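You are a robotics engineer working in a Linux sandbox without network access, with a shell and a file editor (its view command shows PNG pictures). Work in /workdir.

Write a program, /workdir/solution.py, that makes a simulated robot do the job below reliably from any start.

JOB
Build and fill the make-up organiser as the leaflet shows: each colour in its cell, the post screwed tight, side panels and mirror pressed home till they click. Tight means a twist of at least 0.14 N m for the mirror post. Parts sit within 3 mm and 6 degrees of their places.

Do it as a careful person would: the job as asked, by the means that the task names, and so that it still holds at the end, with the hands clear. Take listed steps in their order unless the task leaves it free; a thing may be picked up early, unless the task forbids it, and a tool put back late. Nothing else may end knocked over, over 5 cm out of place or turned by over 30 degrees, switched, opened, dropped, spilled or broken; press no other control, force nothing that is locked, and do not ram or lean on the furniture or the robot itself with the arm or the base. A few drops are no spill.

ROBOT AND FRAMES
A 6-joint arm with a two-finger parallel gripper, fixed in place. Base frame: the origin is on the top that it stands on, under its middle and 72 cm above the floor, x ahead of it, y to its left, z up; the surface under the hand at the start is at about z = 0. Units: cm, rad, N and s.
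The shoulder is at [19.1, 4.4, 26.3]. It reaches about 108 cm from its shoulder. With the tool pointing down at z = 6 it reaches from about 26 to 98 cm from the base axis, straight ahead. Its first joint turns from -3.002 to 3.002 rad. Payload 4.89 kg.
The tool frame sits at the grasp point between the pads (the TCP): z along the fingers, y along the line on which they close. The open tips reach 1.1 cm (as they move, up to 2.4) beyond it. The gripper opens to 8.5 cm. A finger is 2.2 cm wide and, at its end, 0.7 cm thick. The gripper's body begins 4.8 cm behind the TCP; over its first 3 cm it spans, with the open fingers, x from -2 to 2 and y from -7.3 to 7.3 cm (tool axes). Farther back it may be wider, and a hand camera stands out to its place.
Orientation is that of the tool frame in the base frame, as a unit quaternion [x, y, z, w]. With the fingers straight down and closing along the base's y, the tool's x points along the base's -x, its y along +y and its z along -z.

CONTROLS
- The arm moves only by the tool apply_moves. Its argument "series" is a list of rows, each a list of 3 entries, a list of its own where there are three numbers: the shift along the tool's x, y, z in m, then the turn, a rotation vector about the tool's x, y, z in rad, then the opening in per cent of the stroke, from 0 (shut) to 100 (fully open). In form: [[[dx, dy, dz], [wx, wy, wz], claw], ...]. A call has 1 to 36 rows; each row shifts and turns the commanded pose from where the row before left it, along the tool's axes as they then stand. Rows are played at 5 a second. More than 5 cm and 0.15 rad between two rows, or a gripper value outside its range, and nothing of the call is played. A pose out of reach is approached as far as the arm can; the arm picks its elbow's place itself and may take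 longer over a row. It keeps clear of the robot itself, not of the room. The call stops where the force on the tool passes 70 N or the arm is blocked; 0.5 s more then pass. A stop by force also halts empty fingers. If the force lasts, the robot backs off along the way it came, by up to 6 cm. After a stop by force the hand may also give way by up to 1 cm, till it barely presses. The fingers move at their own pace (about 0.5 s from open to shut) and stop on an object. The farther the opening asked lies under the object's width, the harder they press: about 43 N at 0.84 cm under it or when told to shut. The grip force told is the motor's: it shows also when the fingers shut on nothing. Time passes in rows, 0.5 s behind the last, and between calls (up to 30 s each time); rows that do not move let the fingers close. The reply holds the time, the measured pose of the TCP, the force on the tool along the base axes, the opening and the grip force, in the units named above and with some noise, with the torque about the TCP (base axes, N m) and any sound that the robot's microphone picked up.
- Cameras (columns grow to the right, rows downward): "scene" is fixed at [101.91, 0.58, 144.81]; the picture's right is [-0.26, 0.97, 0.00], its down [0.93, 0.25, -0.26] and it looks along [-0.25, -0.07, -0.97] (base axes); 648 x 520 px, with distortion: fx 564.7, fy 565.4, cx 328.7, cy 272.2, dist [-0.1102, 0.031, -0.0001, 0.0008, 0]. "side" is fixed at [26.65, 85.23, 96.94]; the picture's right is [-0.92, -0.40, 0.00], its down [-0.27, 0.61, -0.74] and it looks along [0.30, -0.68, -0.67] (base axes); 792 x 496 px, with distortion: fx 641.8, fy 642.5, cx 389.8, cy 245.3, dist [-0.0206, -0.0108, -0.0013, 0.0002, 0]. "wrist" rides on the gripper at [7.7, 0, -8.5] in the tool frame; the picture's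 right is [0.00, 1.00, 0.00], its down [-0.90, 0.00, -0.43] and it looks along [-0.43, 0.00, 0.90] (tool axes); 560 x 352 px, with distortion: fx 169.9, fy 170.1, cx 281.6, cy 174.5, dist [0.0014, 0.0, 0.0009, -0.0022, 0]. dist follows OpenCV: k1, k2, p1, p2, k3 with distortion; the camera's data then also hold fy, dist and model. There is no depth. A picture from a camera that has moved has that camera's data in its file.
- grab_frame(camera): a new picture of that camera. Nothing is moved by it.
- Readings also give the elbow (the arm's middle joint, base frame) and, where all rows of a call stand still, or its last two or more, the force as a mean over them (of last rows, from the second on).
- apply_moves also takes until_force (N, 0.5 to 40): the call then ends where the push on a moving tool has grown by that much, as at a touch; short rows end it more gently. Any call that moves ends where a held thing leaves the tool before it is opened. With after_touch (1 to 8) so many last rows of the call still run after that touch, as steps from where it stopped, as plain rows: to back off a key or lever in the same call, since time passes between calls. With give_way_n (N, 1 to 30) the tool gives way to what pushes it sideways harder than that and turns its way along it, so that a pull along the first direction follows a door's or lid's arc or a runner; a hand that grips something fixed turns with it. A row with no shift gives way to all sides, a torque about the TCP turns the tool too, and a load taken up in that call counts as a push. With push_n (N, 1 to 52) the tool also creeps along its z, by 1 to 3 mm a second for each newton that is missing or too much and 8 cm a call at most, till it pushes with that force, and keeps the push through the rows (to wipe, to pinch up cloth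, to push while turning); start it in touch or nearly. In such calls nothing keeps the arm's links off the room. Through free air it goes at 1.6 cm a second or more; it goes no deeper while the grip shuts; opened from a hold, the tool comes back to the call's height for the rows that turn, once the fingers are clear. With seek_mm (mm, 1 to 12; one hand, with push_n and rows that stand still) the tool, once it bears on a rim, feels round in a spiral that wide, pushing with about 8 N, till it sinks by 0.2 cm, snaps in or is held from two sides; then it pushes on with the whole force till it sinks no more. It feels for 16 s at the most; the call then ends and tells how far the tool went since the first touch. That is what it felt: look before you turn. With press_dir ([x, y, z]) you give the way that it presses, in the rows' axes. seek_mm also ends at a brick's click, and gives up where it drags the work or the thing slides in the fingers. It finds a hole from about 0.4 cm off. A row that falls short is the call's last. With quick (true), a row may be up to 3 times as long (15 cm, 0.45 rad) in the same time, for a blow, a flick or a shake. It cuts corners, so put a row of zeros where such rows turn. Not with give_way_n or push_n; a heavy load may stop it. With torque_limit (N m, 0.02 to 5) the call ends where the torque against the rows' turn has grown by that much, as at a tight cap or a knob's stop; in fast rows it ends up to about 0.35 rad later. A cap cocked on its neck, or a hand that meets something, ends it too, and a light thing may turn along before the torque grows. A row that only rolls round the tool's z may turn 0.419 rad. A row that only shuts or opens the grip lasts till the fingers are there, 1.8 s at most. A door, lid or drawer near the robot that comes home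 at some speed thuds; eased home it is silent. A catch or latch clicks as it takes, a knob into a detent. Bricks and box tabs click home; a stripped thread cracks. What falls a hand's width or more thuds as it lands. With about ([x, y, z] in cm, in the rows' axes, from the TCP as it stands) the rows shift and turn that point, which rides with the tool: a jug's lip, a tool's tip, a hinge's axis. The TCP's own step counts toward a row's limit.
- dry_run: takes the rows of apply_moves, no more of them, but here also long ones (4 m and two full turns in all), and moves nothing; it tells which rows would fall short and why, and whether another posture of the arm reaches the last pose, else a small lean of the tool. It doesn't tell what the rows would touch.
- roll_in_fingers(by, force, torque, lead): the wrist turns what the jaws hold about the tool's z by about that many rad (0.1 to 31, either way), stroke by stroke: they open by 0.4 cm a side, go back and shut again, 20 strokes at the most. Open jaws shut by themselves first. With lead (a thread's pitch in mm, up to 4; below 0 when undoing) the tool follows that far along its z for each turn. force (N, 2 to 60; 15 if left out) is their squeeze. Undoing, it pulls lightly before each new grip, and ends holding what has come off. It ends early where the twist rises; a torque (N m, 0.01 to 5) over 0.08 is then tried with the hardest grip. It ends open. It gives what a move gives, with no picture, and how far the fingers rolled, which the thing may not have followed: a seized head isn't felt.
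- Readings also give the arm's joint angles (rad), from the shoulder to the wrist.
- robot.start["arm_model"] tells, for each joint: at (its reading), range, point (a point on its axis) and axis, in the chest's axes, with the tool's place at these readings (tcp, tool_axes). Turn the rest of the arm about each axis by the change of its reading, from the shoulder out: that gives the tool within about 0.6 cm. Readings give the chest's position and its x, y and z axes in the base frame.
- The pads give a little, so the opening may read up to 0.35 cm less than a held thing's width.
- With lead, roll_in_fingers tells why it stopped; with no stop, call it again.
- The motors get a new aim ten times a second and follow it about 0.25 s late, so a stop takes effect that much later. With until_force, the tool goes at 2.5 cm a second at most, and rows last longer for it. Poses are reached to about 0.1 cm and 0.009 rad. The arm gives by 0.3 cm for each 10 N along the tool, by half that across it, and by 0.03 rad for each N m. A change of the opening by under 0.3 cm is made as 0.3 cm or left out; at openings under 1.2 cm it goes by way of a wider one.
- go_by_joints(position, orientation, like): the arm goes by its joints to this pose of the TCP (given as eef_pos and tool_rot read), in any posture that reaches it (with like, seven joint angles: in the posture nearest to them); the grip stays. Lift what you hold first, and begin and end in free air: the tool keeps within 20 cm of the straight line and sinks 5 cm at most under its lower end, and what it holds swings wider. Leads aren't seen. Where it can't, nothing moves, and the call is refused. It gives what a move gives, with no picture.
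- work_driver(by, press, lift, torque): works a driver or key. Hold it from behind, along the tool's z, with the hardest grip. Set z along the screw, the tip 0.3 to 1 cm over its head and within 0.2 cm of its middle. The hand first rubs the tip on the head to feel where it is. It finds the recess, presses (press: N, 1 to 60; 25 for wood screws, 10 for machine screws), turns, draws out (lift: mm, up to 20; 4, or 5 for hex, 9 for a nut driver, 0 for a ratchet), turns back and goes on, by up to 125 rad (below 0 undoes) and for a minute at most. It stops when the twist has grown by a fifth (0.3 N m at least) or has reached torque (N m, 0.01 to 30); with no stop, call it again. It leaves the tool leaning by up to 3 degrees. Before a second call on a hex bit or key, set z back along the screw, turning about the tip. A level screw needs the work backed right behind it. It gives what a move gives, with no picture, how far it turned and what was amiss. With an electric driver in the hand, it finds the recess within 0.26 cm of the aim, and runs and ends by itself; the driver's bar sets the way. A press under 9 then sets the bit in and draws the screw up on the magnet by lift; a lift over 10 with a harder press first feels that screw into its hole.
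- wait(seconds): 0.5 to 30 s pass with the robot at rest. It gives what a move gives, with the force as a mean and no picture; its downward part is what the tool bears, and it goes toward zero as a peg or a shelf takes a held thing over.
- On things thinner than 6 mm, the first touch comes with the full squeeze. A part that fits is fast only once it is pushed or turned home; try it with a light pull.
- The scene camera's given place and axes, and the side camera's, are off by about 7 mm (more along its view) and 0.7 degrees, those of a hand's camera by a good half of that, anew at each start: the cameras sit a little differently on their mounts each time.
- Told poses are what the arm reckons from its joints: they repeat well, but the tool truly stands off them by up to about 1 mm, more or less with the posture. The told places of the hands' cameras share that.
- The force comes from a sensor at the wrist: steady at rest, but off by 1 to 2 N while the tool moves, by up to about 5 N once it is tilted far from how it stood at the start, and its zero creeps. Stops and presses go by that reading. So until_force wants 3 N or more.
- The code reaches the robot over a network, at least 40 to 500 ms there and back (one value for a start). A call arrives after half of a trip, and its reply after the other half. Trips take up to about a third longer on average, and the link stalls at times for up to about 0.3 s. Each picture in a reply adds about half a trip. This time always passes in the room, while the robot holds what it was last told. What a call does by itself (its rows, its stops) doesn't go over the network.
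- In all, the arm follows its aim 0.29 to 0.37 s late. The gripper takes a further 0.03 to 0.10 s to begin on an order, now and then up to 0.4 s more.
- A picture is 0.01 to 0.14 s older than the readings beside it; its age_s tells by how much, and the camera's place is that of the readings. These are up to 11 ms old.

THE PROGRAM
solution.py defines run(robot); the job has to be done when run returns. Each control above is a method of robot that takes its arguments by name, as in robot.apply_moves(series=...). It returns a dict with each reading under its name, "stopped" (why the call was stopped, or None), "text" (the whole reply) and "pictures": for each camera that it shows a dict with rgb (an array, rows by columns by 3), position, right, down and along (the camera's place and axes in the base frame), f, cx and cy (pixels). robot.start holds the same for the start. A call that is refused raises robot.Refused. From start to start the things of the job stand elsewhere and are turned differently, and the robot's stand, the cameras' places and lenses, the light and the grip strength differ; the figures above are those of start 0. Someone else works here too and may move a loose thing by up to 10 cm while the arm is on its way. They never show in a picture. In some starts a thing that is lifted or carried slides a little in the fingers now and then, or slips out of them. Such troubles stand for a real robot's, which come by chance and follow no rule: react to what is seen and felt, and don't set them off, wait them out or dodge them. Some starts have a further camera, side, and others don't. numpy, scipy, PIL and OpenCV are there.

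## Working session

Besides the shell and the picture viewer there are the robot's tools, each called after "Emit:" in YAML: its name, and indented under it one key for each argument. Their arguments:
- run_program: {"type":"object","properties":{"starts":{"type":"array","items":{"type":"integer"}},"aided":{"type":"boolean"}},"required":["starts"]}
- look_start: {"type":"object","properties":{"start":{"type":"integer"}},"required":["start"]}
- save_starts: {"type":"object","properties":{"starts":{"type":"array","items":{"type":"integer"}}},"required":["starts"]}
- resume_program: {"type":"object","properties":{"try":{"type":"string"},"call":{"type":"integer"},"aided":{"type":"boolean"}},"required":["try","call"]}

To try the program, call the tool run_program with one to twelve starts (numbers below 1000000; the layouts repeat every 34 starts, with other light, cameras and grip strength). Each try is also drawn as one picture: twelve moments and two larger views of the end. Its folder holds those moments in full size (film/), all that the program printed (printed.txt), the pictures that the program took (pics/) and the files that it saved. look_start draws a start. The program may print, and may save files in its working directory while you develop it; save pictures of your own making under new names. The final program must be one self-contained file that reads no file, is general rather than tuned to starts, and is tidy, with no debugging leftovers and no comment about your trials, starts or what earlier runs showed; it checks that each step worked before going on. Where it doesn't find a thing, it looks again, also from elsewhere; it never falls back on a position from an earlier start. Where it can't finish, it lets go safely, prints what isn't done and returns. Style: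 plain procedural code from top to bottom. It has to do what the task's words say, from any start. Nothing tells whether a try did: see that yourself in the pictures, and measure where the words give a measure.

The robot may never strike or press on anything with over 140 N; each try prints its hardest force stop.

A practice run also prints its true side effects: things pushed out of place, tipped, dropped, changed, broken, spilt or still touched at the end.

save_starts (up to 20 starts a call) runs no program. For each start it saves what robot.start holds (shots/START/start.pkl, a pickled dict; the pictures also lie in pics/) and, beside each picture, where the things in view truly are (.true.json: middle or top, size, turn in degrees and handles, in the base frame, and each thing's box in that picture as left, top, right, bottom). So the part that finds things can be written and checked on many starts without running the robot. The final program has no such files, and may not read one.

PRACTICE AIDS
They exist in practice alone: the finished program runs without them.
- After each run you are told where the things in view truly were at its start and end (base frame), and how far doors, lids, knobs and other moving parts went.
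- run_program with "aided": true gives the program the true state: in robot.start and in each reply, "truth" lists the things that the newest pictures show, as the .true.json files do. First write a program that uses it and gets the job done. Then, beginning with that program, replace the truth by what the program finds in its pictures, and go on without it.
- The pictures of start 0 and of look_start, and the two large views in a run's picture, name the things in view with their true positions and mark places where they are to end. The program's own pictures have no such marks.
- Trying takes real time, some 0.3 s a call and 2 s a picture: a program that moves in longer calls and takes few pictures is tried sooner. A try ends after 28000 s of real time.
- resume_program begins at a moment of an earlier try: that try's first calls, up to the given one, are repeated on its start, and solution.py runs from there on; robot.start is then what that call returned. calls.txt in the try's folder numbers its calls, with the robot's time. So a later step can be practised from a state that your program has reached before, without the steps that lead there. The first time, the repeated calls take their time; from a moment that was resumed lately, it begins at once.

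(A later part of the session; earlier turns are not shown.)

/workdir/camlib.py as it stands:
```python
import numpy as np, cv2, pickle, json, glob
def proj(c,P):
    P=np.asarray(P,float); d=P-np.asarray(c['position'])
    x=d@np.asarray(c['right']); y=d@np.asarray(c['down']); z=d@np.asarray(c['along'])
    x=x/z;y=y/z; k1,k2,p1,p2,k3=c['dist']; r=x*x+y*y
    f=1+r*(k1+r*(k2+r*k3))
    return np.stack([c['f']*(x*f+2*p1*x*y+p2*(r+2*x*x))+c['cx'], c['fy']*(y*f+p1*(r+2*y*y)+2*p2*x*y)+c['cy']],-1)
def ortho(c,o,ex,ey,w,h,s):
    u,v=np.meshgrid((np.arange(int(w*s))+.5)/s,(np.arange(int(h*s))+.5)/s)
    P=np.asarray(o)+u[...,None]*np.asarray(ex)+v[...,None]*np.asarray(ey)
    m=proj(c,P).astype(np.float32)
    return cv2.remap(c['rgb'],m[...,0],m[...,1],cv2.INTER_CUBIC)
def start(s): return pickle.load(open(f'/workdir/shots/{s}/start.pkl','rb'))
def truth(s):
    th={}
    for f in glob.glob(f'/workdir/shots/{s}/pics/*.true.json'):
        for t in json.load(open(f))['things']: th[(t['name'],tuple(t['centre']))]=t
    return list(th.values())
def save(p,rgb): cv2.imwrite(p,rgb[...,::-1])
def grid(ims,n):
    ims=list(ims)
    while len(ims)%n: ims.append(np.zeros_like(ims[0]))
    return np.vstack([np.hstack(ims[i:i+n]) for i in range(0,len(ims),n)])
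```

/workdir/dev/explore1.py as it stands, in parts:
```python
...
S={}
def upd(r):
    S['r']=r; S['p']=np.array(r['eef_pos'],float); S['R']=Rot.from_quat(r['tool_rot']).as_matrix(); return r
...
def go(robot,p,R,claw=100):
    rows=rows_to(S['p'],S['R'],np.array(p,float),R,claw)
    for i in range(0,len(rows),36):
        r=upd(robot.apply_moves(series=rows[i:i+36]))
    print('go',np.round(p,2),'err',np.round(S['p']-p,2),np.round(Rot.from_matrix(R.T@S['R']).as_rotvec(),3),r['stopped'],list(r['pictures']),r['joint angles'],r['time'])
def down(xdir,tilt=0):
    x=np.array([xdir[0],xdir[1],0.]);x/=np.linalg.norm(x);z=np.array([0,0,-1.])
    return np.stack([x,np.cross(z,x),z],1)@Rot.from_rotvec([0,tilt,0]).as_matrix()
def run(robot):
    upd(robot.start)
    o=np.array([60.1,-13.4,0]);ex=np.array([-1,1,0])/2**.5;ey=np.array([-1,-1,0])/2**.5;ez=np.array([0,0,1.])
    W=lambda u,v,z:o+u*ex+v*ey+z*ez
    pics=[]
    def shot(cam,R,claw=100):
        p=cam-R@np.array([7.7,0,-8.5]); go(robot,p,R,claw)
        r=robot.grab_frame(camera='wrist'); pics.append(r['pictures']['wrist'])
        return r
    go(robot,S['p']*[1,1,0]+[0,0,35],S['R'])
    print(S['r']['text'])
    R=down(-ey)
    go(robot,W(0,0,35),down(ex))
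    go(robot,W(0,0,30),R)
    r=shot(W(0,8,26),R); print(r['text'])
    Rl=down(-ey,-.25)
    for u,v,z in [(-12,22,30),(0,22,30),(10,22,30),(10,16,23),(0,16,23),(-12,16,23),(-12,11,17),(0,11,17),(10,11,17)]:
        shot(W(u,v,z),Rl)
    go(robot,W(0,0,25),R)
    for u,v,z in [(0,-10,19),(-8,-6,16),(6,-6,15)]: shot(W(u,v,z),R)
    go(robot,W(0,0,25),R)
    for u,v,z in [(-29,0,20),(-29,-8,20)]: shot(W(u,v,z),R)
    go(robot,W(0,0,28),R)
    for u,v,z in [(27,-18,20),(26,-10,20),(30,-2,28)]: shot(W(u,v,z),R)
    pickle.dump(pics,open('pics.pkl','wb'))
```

View /tmp/a.png

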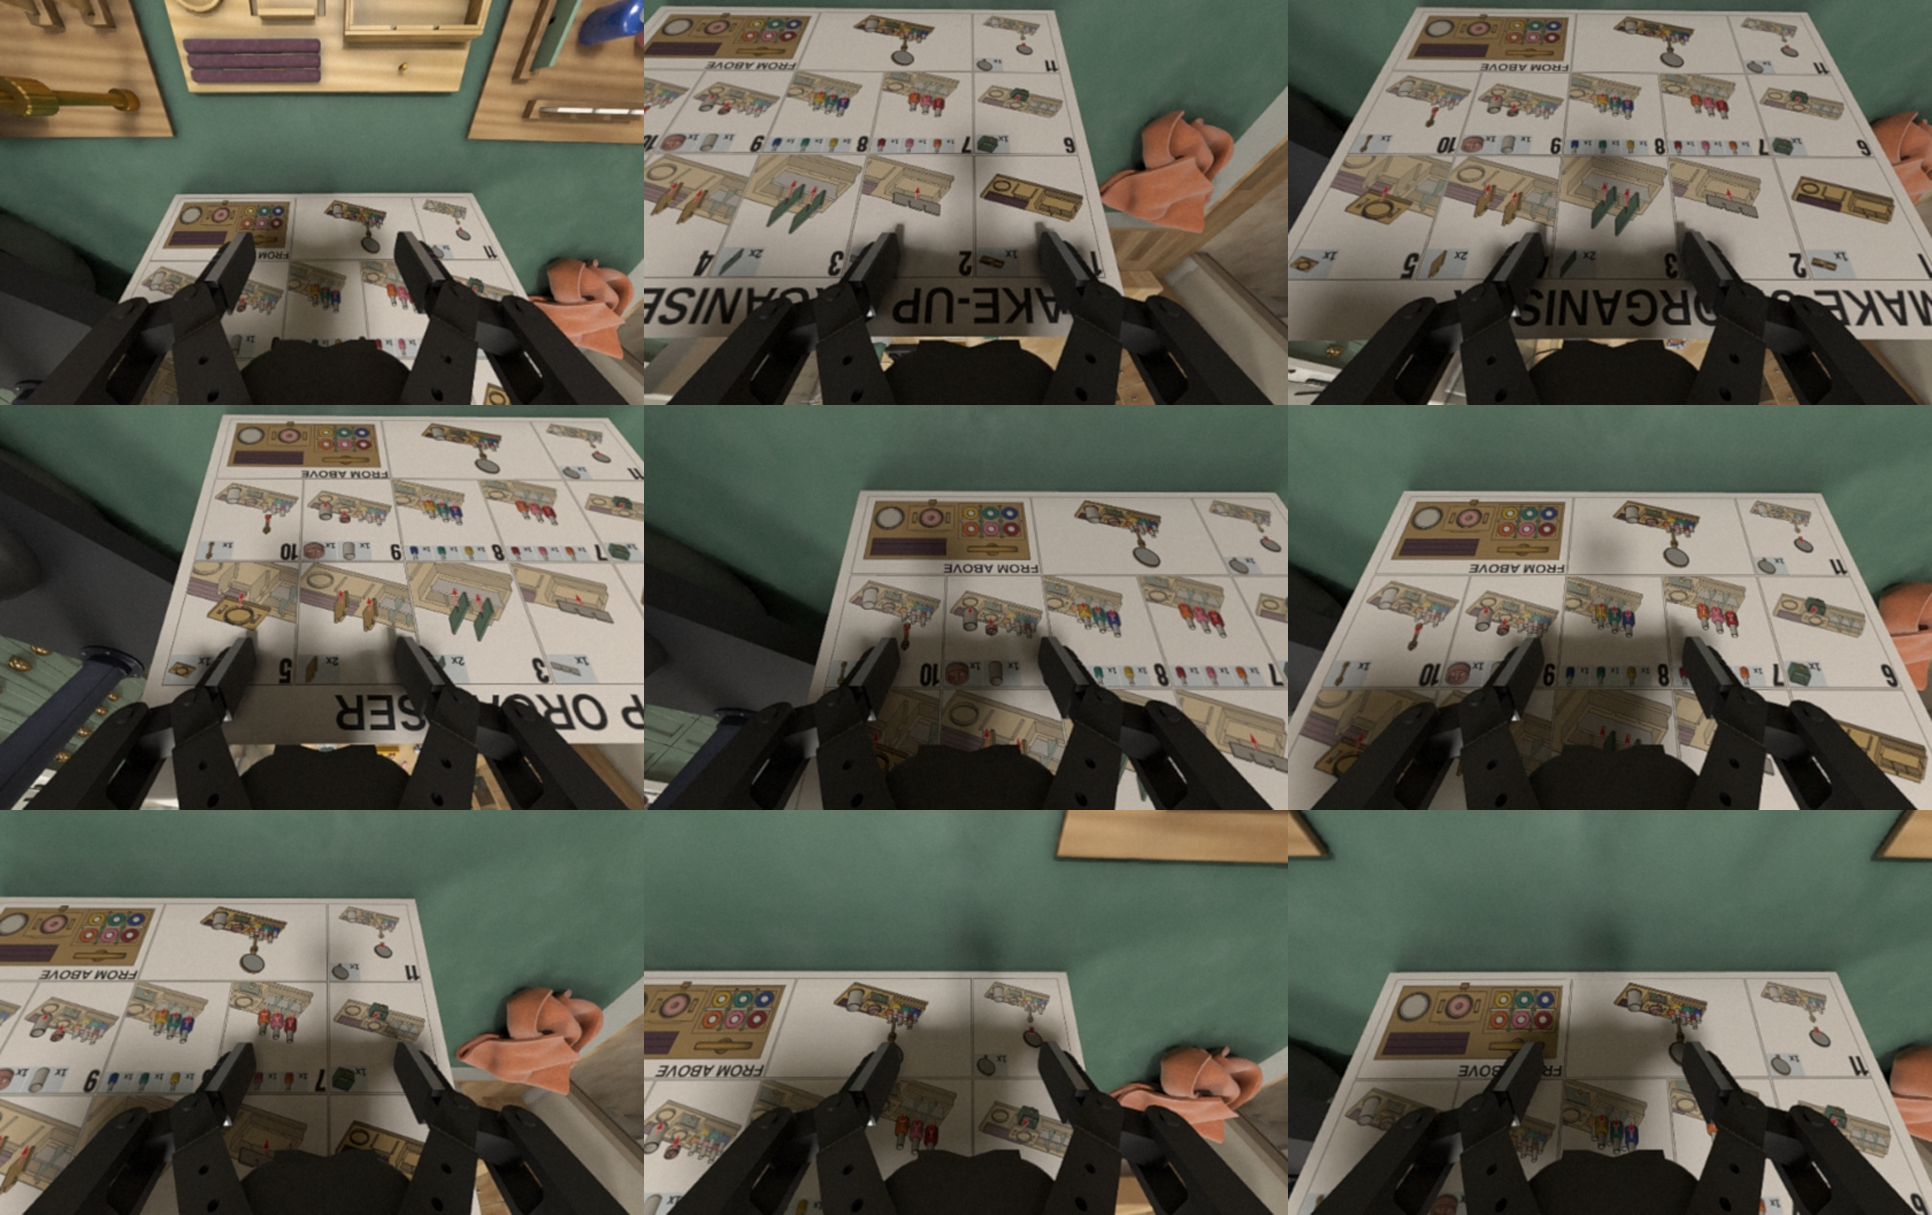

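View /tmp/b.png

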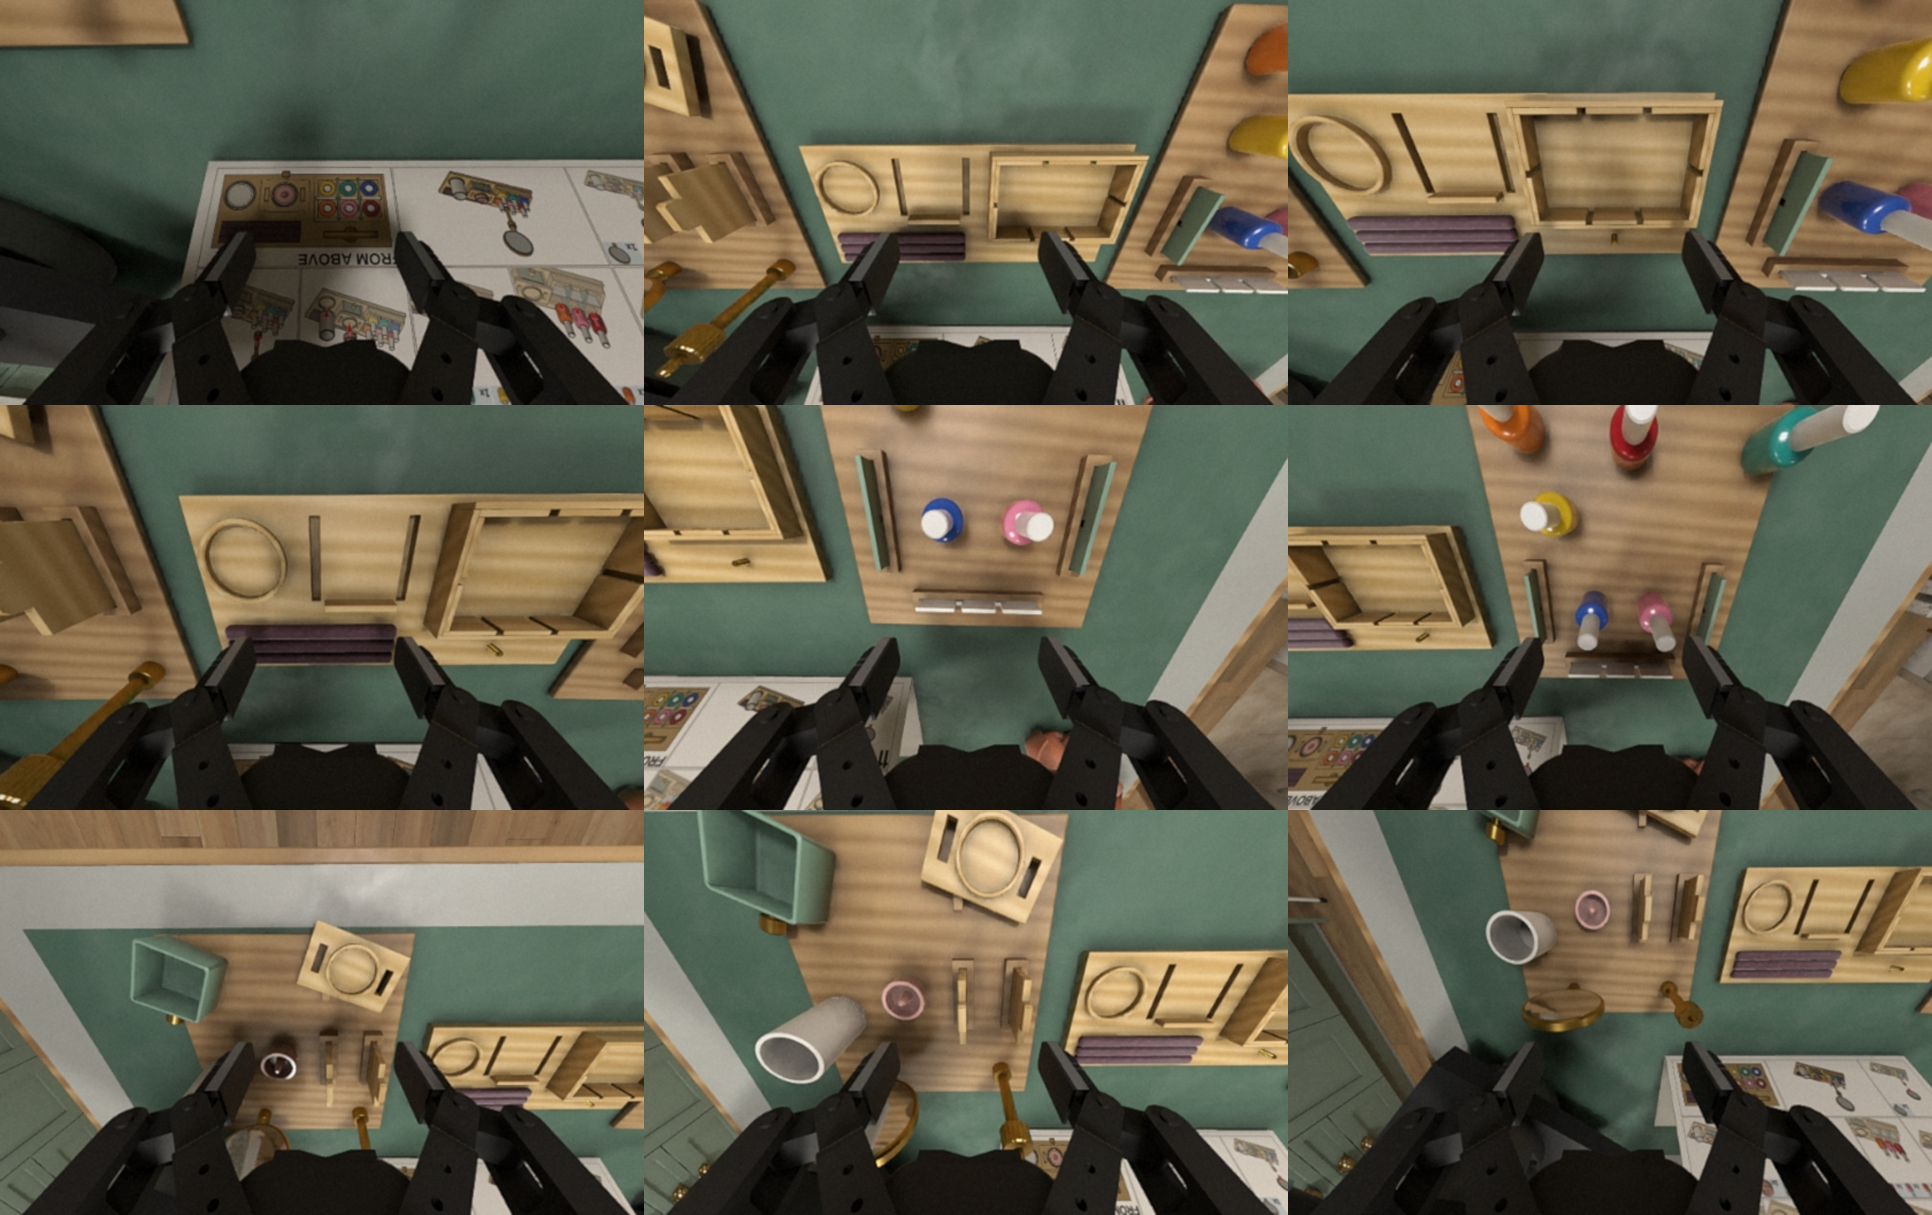

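```bash
cd /workdir; python3 - <<'E'
from camlib import *
P=pickle.load(open('runs/004_start9/pics.pkl','rb'))
def crop(i,x0,y0,x1,y1,s):
    im=P[i]['rgb'][y0:y1,x0:x1][::-1,::-1]
    im=np.clip(im.astype(float)*1.5,0,255).astype(np.uint8)
    return cv2.resize(im,None,fx=s,fy=s,interpolation=cv2.INTER_LANCZOS4)
save('/tmp/a.png',np.vstack([crop(1,0,55,400,245,4.5),crop(3,150,5,550,245,4.5)]))
save('/tmp/b.png',np.vstack([crop(5,70,70,470,250,4.5),crop(9,150,130,550,310,4.5)]))
E
```

```text
(no output)
```

View /tmp/a.png

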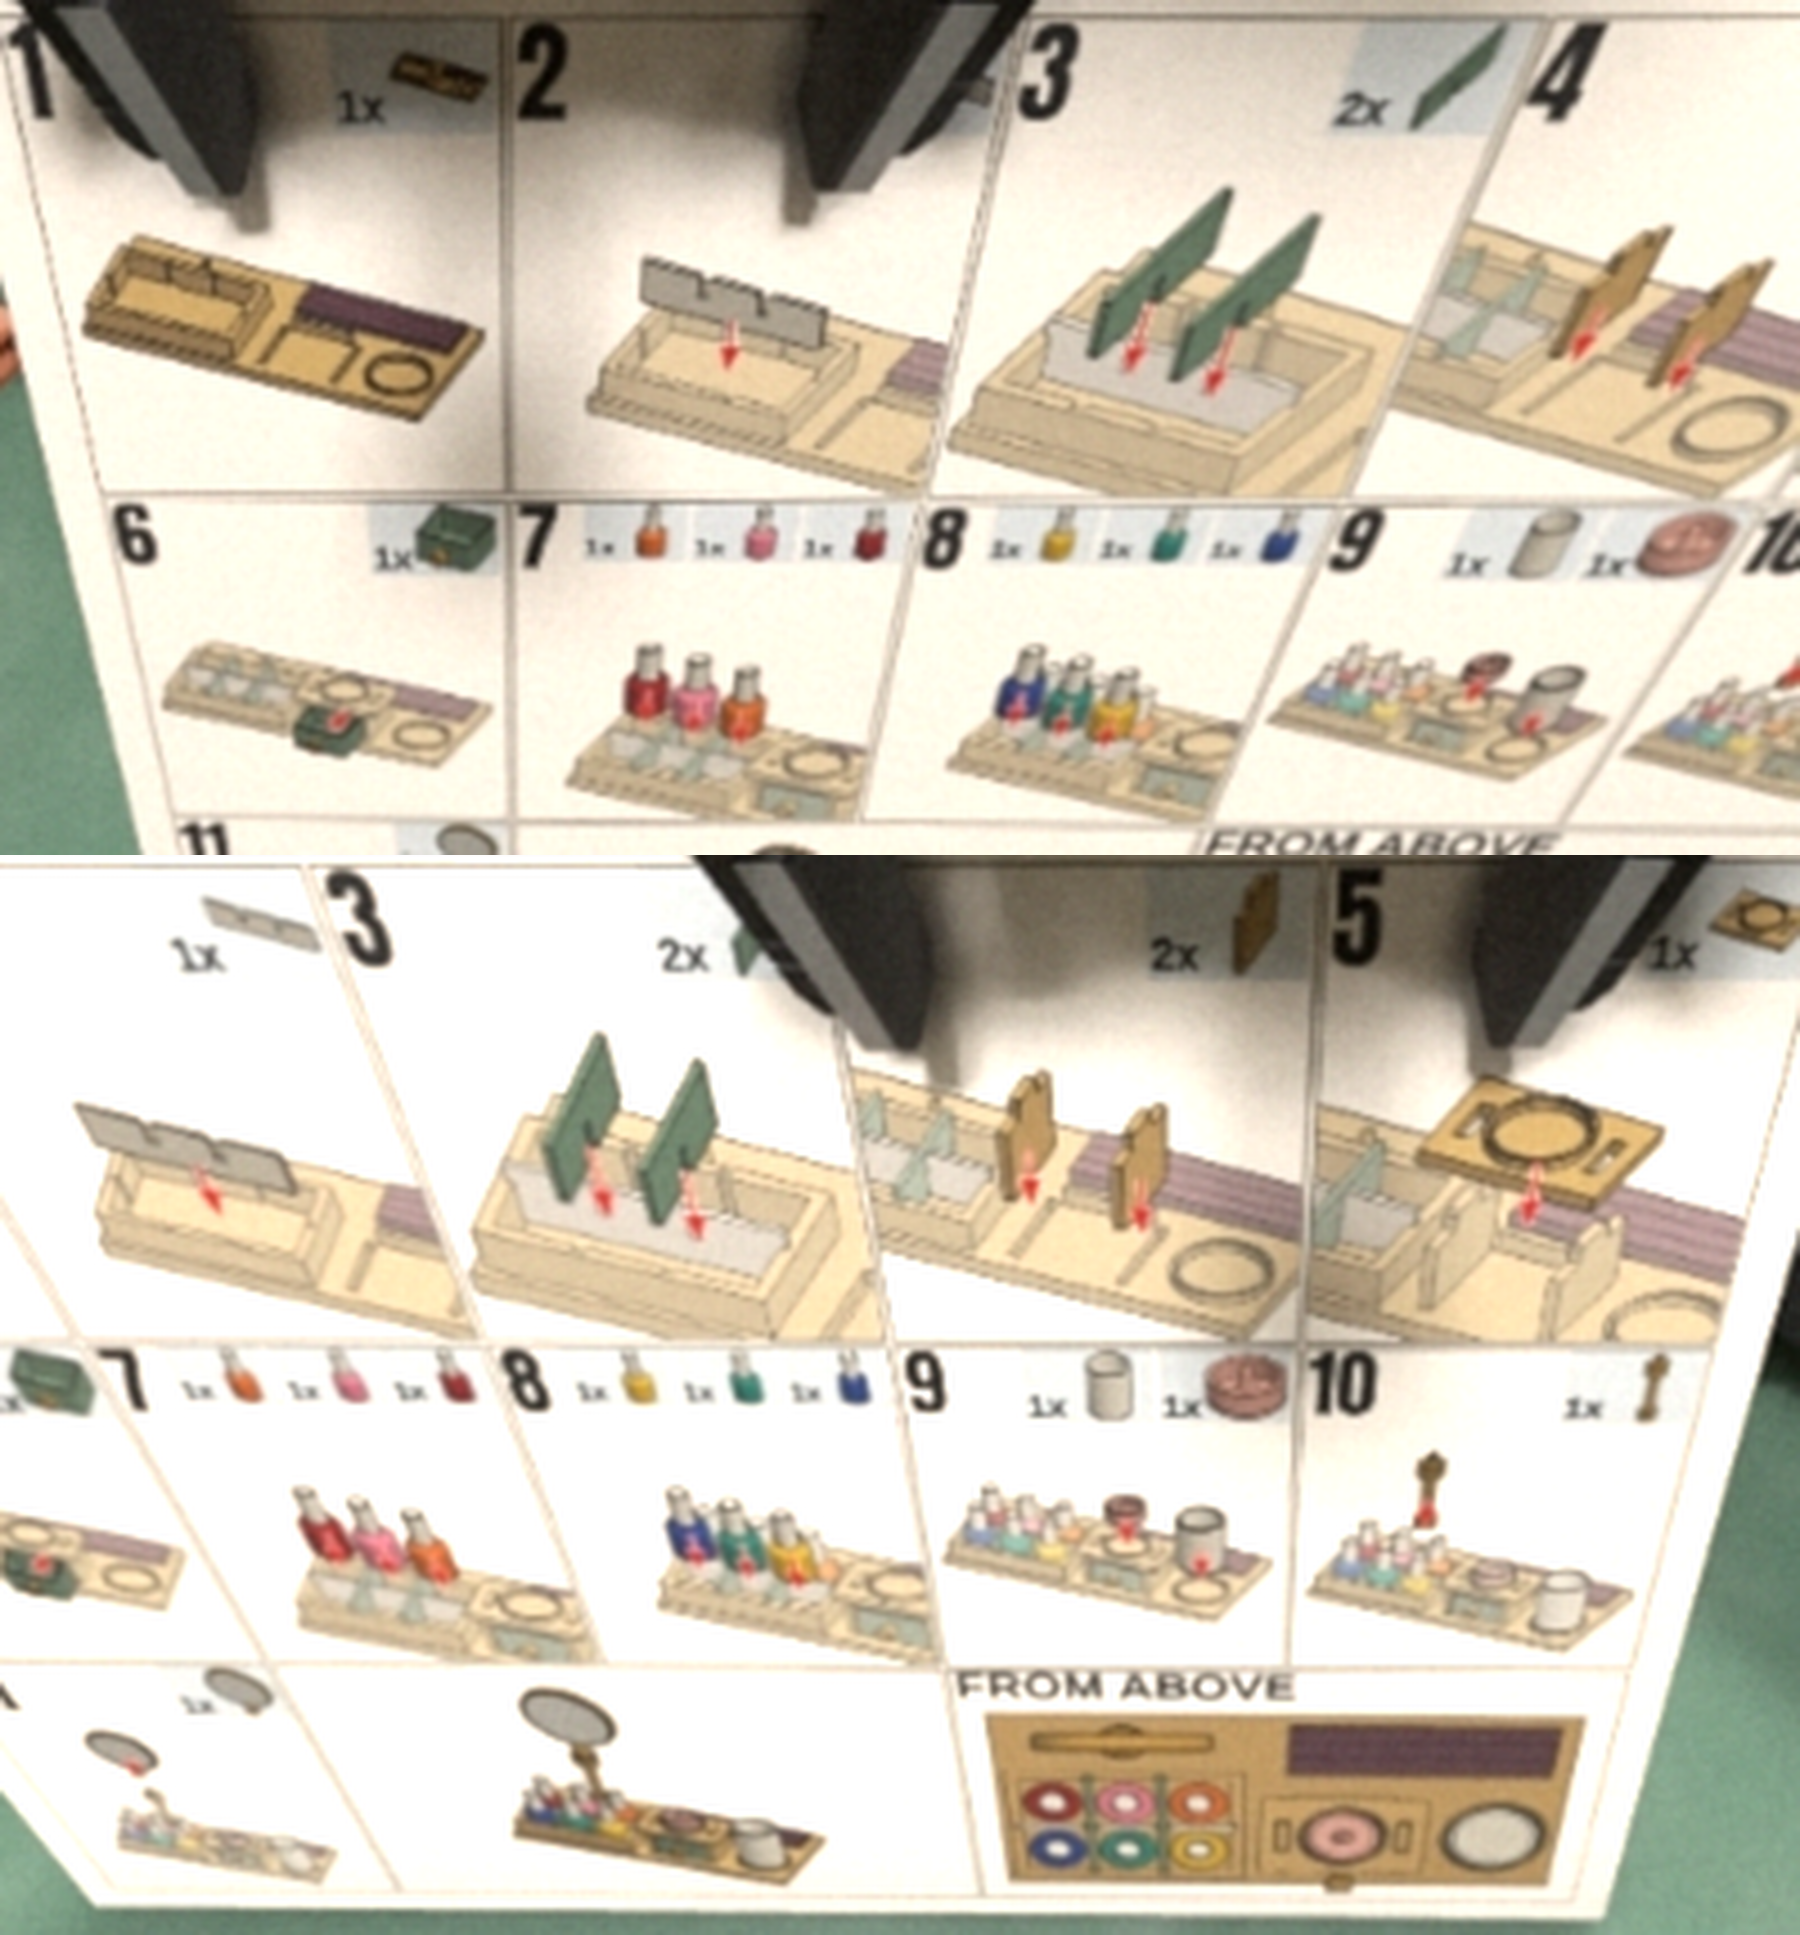

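View /tmp/b.png

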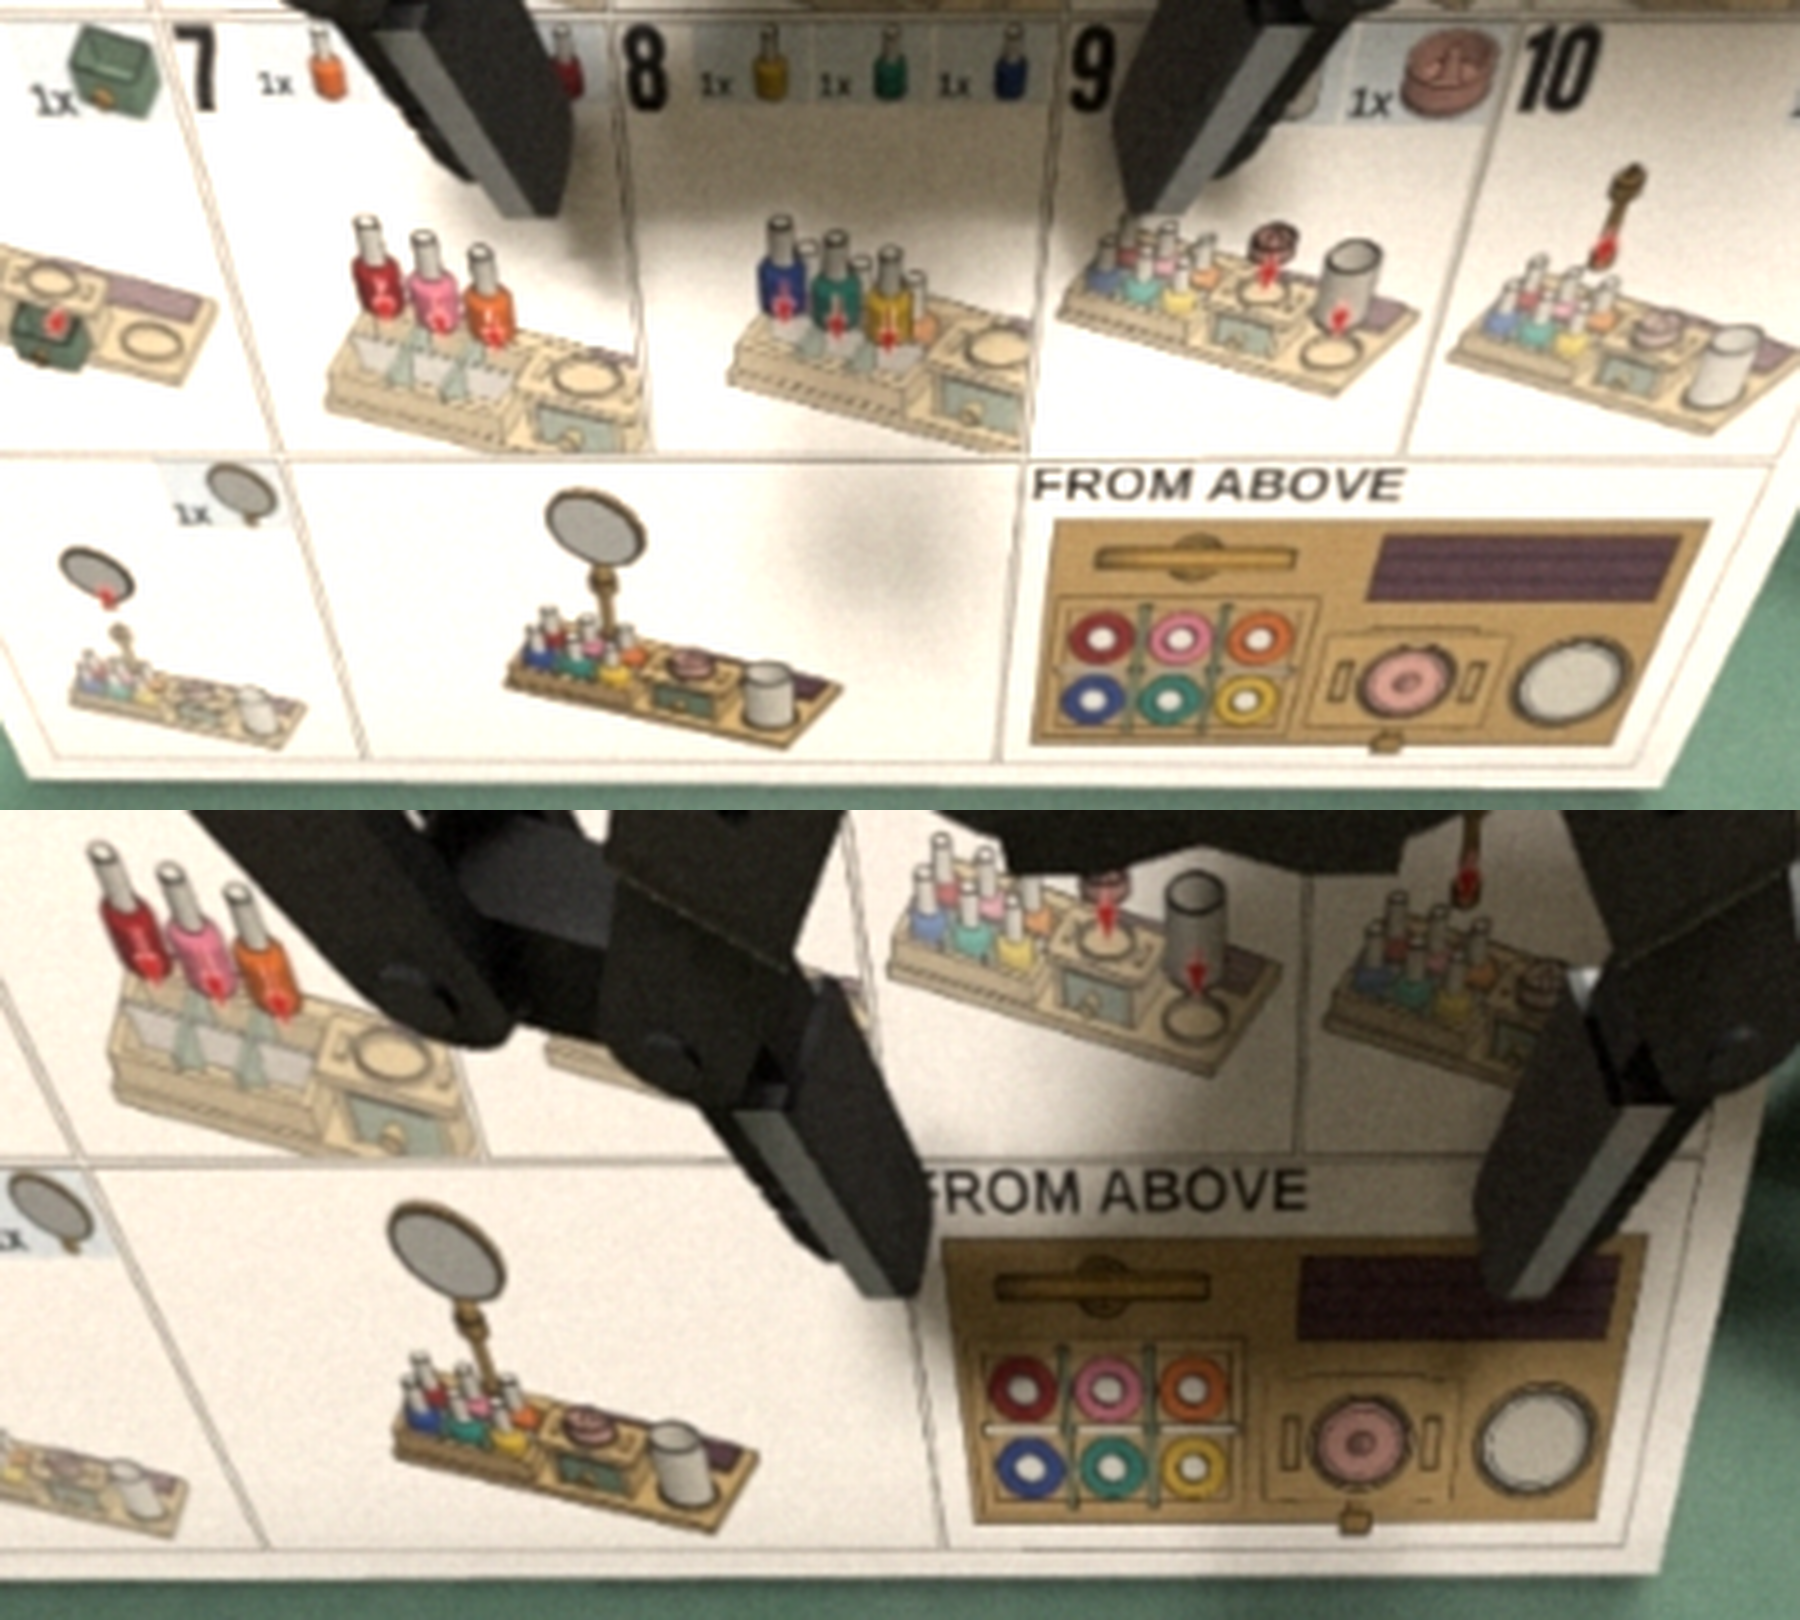

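```bash
cd /workdir; python3 - <<'E'
src=open('dev/explore1.py').read()
head=src[:src.index('def run(robot):')]
open('dev/explore2.py','w').write(head+'''
def run(robot):
    upd(robot.start)
    o=np.array([60.1,-13.4,0]);ex=np.array([-1,1,0])/2**.5;ey=np.array([-1,-1,0])/2**.5;ez=np.array([0,0,1.])
    W=lambda u,v,z:o+u*ex+v*ey+z*ez
    pics=[]
    def turn_to(R,p):
        # go round by way of the natural heading
        go(robot,p,S['R'])
        a0=np.arctan2(-S['R'][1,0],-S['R'][0,0]); a1=np.arctan2(-R[1,0],-R[0,0])
        a0=(a0+np.pi+.3)%(2*np.pi)-np.pi-.3; a1=(a1+np.pi+.3)%(2*np.pi)-np.pi-.3
        if abs(a1-a0)>2.5:
            m=(a0+a1)/2; go(robot,p,down([-np.cos(m),-np.sin(m)]))
        go(robot,p,R)
    def shot(cam,R,claw=100):
        p=cam-R@np.array([7.7,0,-8.5]); go(robot,p,R,claw)
        r=robot.grab_frame(camera='wrist'); q=dict(r['pictures']['wrist']); q['eef']=r['eef_pos']; q['quat']=r['tool_rot']; q['joints']=r['joint angles']; q['w']=r['grip_width']; pics.append(q)
        return r
    def tshot(tcp,R,claw=100): shot(tcp+R@np.array([7.7,0,-8.5]),R,claw)
    H=W(0,0,26)
    go(robot,S['p']*[1,1,0]+[0,0,30],S['R'])
    turn_to(down(-ey),H)
    for u,v,z in [(-8,-3,15.5),(-8,4,15.5),(2,-3,15),(7,-3,15),(0,-8,18)]: shot(W(u,v,z),down(-ey))
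    shot(W(-4,-10,16),down(-ey,-.3)); shot(W(-4,0,19),down(-ey,.4))
    turn_to(down(ey),H)
    for u,v,z in [(-8,3,15.5),(-8,-2,15.5),(2,0,15),(7,0,15),(0,8,18)]: shot(W(u,v,z),down(ey))
    turn_to(down(ex),H)
    for u,v,z in [(-6,0,15.5),(2,0,15.5),(11,-2,15)]: shot(W(u,v,z),down(ex))
    for u,v,z in [(-14,0,20),(-22,6,19),(-28,0,20)]: shot(W(u,v,z),down(ex))
    turn_to(down(ex),H)
    turn_to(down(-ex),H)
    for u,v,z in [(-12,0,15.5),(-2,0,15.5),(6,-2,15)]: shot(W(u,v,z),down(-ex))
    # post and mirror from the side
    shot(W(4,9,19),down(-ex,-.35)); shot(W(8,-2,19),down(-ex,-.1))
    go(robot,H,down(-ex))
    shot(W(17,10,31),down(-ex)); shot(W(27,10,31),down(-ex))
    turn_to(down(-ey),W(20,-10,26))
    for u,v,z in [(23,-8,19),(28,-8,21),(23,-14,17),(36,-14,21)]: shot(W(u,v,z),down(-ey))
    shot(W(22,-7,19),down(-ey,-.4)); go(robot,W(26,-5,24),down(-ey)); shot(W(34,-7,21),down(-ey,-.4))
    go(robot,W(26,-5,26),down(-ey))
    go(robot,H,down(-ey))
    for u,v,z in [(-29,3,19),(-29,-14,20)]: shot(W(u,v,z),down(-ey))
    go(robot,H,down(-ey))
    for c in (0,10,25,50,75): tshot(W(0,-8,20),down(-ey),c)
    pickle.dump(pics,open('pics.pkl','wb'))
''')
E
cp dev/explore2.py solution.py
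```

```text
(no output)
```

Emit:
run_program:
  starts: [9]
  aided: true

```text
start 9: the program crashed; ended at 9 s after 5 calls; force stops 0; side effects: none; picture: runs/005_start9/film.png
truly, at the start (base frame, cm): organiser base middle [60.1, -13.4, 1.8], turned 135.0 degrees; long divider middle [75.1, -40.7, 2.4], turned 133.0 degrees; short divider middle [86.4, -41.7, 2.4], turned -137.0 degrees; short divider middle [74.7, -29.3, 2.4], turned -137.0 degrees; nail varnish bottle middle [90.3, -26.2, 4.4], turned 133.0 degrees; nail varnish bottle middle [82.6, -37.7, 4.4], turned 133.0 degrees; nail varnish bottle middle [85.5, -19.9, 4.4], turned 85.0 degrees; nail varnish bottle middle [78.4, -33.3, 4.4], turned 133.0 degrees; nail varnish bottle middle [97.3, -33.8, 4.4], turned 13.0 degrees; nail varnish bottle middle [82.8, -25.5, 4.4], turned 165.0 degrees; top panel middle [52.3, 13.3, 2.4], turned 114.0 degrees; little drawer middle [40.3, 23.5, 2.8], turned -70.0 degrees; ring dish middle [39.1, 11.1, 2.2], turned 135.0 degrees; brush cup middle [32.2, 14.5, 4.5], turned 135.0 degrees; side panel middle [46.7, 3.5, 3.8], turned 135.0 degrees; side panel middle [43.1, 7.1, 3.8], turned 135.0 degrees
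truly, at the end (base frame, cm): organiser base middle [60.1, -13.4, 1.8], turned 135.0 degrees; long divider middle [75.1, -40.7, 2.4], turned 133.0 degrees; short divider middle [86.4, -41.7, 2.4], turned -137.0 degrees; short divider middle [74.7, -29.3, 2.4], turned -137.0 degrees; nail varnish bottle middle [90.3, -26.2, 4.4], turned 133.0 degrees; nail varnish bottle middle [82.6, -37.7, 4.4], turned 133.0 degrees; nail varnish bottle middle [85.5, -19.9, 4.4], turned 85.0 degrees; nail varnish bottle middle [78.4, -33.3, 4.4], turned 133.0 degrees; nail varnish bottle middle [97.3, -33.8, 4.4], turned 13.0 degrees; nail varnish bottle middle [82.8, -25.5, 4.4], turned 165.0 degrees; top panel middle [52.3, 13.3, 2.4], turned 114.0 degrees; little drawer middle [40.3, 23.5, 2.8], turned -70.0 degrees; ring dish middle [39.1, 11.1, 2.2], turned 135.0 degrees; brush cup middle [32.2, 14.5, 4.5], turned 135.0 degrees; side panel middle [46.7, 3.5, 3.8], turned 135.0 degrees; side panel middle [43.1, 7.1, 3.8], turned 135.0 degrees
go [61.51  0.54 30.  ] err [-0.02 -0.03 -0.01] [ 0.002 -0.002 -0.   ] None [] [-0.236, 0.171, 0.0, 1.766, 1.937, 1.569, -0.236] 0.9
go [ 60.1 -13.4  26. ] err [-0.01 -0.03 -0.01] [-0.002  0.002  0.   ] None [] [-0.487, 0.215, 0.0, 1.82, 2.035, 1.569, -0.487] 2.6
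go [ 60.1 -13.4  26. ] err [ 0.   -0.02 -0.04] [ 0.004 -0.    -0.   ] None [] [-0.487, 0.216, 0.0, 1.82, 2.033, 1.569, 1.868] 6.7
go [ 62.43 -22.38   7.  ] err [ 0.04 -0.07  0.06] [-0.003  0.001 -0.003] None [] [-0.602, 0.602, 0.0, 1.845, 2.449, 1.569, 1.751] 8.5
Traceback (most recent call last):
  File "solution.py", line 43, in run
    for u,v,z in [(-8,-3,15.5),(-8,4,15.5),(2,-3,15),(7,-3,15),(0,-8,18)]: shot(W(u,v,z),down(-ey))
                                                                           ~~~~^^^^^^^^^^^^^^^^^^^^
  File "solution.py", line 37, in shot
    r=robot.grab_frame(camera='wrist'); q=dict(r['pictures']['wrist']); q['eef']=r['eef_pos']; q['quat']=r['tool_rot']; q['joints']=r['joint angles']; q['w']=r['grip_width']; pics.append(q)
                                                                                 ~^^^^^^^^^^^
KeyError: 'eef_pos'
```

```bash
cd /workdir; sed -i "s/q\['eef'\]=r\['eef_pos'\]; q\['quat'\]=r\['tool_rot'\]; q\['joints'\]=r\['joint angles'\]; q\['w'\]=r\['grip_width'\]/m=S['r']; q['eef']=m['eef_pos']; q['quat']=m['tool_rot']; q['joints']=m['joint angles']; q['w']=m['grip_width']/" dev/explore2.py; cp dev/explore2.py solution.py
```

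```text
(no output)
```

Emit:
run_program:
  starts: [9]
  aided: true

```text
start 9: the program ran to its end; ended at 113 s after 97 calls; force stops 0; side effects: none; picture: runs/006_start9/film.png
truly, at the start (base frame, cm): organiser base middle [60.1, -13.4, 1.8], turned 135.0 degrees; long divider middle [75.1, -40.7, 2.4], turned 133.0 degrees; short divider middle [86.4, -41.7, 2.4], turned -137.0 degrees; short divider middle [74.7, -29.3, 2.4], turned -137.0 degrees; nail varnish bottle middle [90.3, -26.2, 4.4], turned 133.0 degrees; nail varnish bottle middle [82.6, -37.7, 4.4], turned 133.0 degrees; nail varnish bottle middle [85.5, -19.9, 4.4], turned 85.0 degrees; nail varnish bottle middle [78.4, -33.3, 4.4], turned 133.0 degrees; nail varnish bottle middle [97.3, -33.8, 4.4], turned 13.0 degrees; nail varnish bottle middle [82.8, -25.5, 4.4], turned 165.0 degrees; top panel middle [52.3, 13.3, 2.4], turned 114.0 degrees; little drawer middle [40.3, 23.5, 2.8], turned -70.0 degrees; ring dish middle [39.1, 11.1, 2.2], turned 135.0 degrees; brush cup middle [32.2, 14.5, 4.5], turned 135.0 degrees; side panel middle [46.7, 3.5, 3.8], turned 135.0 degrees; side panel middle [43.1, 7.1, 3.8], turned 135.0 degrees
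truly, at the end (base frame, cm): organiser base middle [60.1, -13.4, 1.8], turned 135.0 degrees; long divider middle [75.1, -40.7, 2.4], turned 133.0 degrees; short divider middle [86.4, -41.7, 2.4], turned -137.0 degrees; short divider middle [74.7, -29.3, 2.4], turned -137.0 degrees; nail varnish bottle middle [90.3, -26.2, 4.4], turned 133.0 degrees; nail varnish bottle middle [82.6, -37.7, 4.4], turned 133.0 degrees; nail varnish bottle middle [85.5, -19.9, 4.4], turned 85.0 degrees; nail varnish bottle middle [78.4, -33.3, 4.4], turned 133.0 degrees; nail varnish bottle middle [97.3, -33.8, 4.4], turned 13.0 degrees; nail varnish bottle middle [82.8, -25.5, 4.4], turned 165.0 degrees; top panel middle [52.3, 13.3, 2.4], turned 114.0 degrees; little drawer middle [40.3, 23.5, 2.8], turned -70.0 degrees; ring dish middle [39.1, 11.1, 2.2], turned 135.0 degrees; brush cup middle [32.2, 14.5, 4.5], turned 135.0 degrees; side panel middle [46.7, 3.5, 3.8], turned 135.0 degrees; side panel middle [43.1, 7.1, 3.8], turned 135.0 degrees
.475] 74.2
go [53.03  7.81 26.  ] err [0.04 0.01 0.05] [-0.006 -0.006 -0.   ] None [] [-0.124, 0.026, 0.0, 2.039, 2.068, 1.566, -0.124] 78.3
go [53.03  7.81 26.  ] err [0.03 0.02 0.  ] [-0.001  0.002  0.001] None [] [-0.12, 0.028, 0.0, 2.037, 2.066, 1.571, 2.238] 82.4
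go [44.05  3.08 10.5 ] err [-0.04 -0.07  0.06] [-0.001  0.002 -0.002] None [] [-0.281, 0.133, 0.0, 2.473, 2.608, 1.569, 2.075] 84.3
go [40.51  6.61 12.5 ] err [-0.03  0.01 -0.04] [-0.002 -0.001 -0.002] None [] [-0.202, 0.0, 0.0, 2.532, 2.534, 1.571, 2.154] 85.5
go [48.29  7.32  8.5 ] err [ 0.02 -0.04  0.02] [ 0.003 -0.003 -0.   ] None [] [-0.147, 0.284, 0.0, 2.351, 2.63, 1.571, 2.21] 86.7
go [39.1  16.51 12.5 ] err [ 0.01 -0.    0.04] [-0.002 -0.001 -0.003] None [] [0.093, 0.045, 0.0, 2.484, 2.529, 1.573, 2.447] 88.3
go [42.14 -0.25 14.17] err [-0.08  0.09 -0.11] [0.006 0.003 0.006] None [] [-0.168, 0.136, 0.0, 2.292, 2.183, 1.887, 2.236] 90.8
go [45.25  8.52 24.  ] err [0.02 0.06 0.01] [-0.005 -0.004 -0.003] None [] [-0.12, -0.133, 0.0, 2.246, 2.114, 1.578, 2.234] 92.4
go [33.65  8.24 16.17] err [-0.03  0.01 -0.01] [-0.001  0.001 -0.002] None [] [0.044, -0.066, 0.0, 2.407, 2.039, 1.838, 2.44] 93.9
go [45.25  8.52 26.  ] err [ 0.07 -0.08  0.02] [ 0.003 -0.003  0.001] None [] [-0.129, -0.162, 0.0, 2.21, 2.044, 1.571, 2.229] 95.5
go [ 60.1 -13.4  26. ] err [-0.04 -0.1  -0.13] [0.003 0.003 0.001] None [] [-0.49, 0.216, 0.0, 1.824, 2.037, 1.567, 1.868] 97.4
go [ 73.04 -41.47  10.5 ] err [-0.03 -0.01  0.09] [0.001 0.003 0.001] None [] [-0.726, 0.888, 0.0, 1.166, 2.054, 1.567, 1.632] 99.7
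go [ 85.06 -29.45  11.5 ] err [0.03 0.09 0.02] [-0.004 -0.002 -0.   ] None [] [-0.515, 1.019, 0.0, 0.887, 1.909, 1.573, 1.843] 101.3
go [ 60.1 -13.4  26. ] err [ 0.02 -0.15 -0.04] [ 0.003 -0.003 -0.   ] None [] [-0.487, 0.218, 0.0, 1.819, 2.033, 1.571, 1.869] 104.7
go [65.76 -7.74 20.  ] err [0.03 0.07 0.05] [-0.004 -0.002 -0.   ] None [] [-0.351, 0.384, 0.0, 1.766, 2.154, 1.574, 2.007] 106.0
go [65.76 -7.74 20.  ] err [-0.07 -0.11  0.04] [-0.001  0.008 -0.   ] None [] [-0.358, 0.38, 0.0, 1.772, 2.159, 1.564, 1.998] 107.7
go [65.76 -7.74 20.  ] err [ 0.04  0.04 -0.03] [ 0.003 -0.003 -0.   ] None [] [-0.353, 0.387, 0.0, 1.761, 2.143, 1.571, 2.005] 109.3
go [65.76 -7.74 20.  ] err [ 0.   -0.03  0.03] [-0.004  0.    -0.   ] None [] [-0.353, 0.384, 0.0, 1.768, 2.155, 1.573, 2.004] 111.0
go [65.76 -7.74 20.  ] err [ 0.01 -0.05 -0.06] [ 0.003 -0.003 -0.   ] None [] [-0.353, 0.387, 0.0, 1.763, 2.145, 1.571, 2.004] 112.6
```

```bash
cd /workdir; python3 - <<'E'
from camlib import *
P=pickle.load(open('runs/006_start9/pics.pkl','rb'))
print(len(P))
def lab(i):
    im=P[i]['rgb'].copy(); cv2.putText(im,str(i),(5,25),0,.8,(255,255,0),2); return im
save('/tmp/a.png',grid([lab(i) for i in range(18,33)],3))
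save('/tmp/b.png',grid([lab(i) for i in list(range(0,18,2))+[31,33,34,35,36,37]],3))
E
```

```text
38
```

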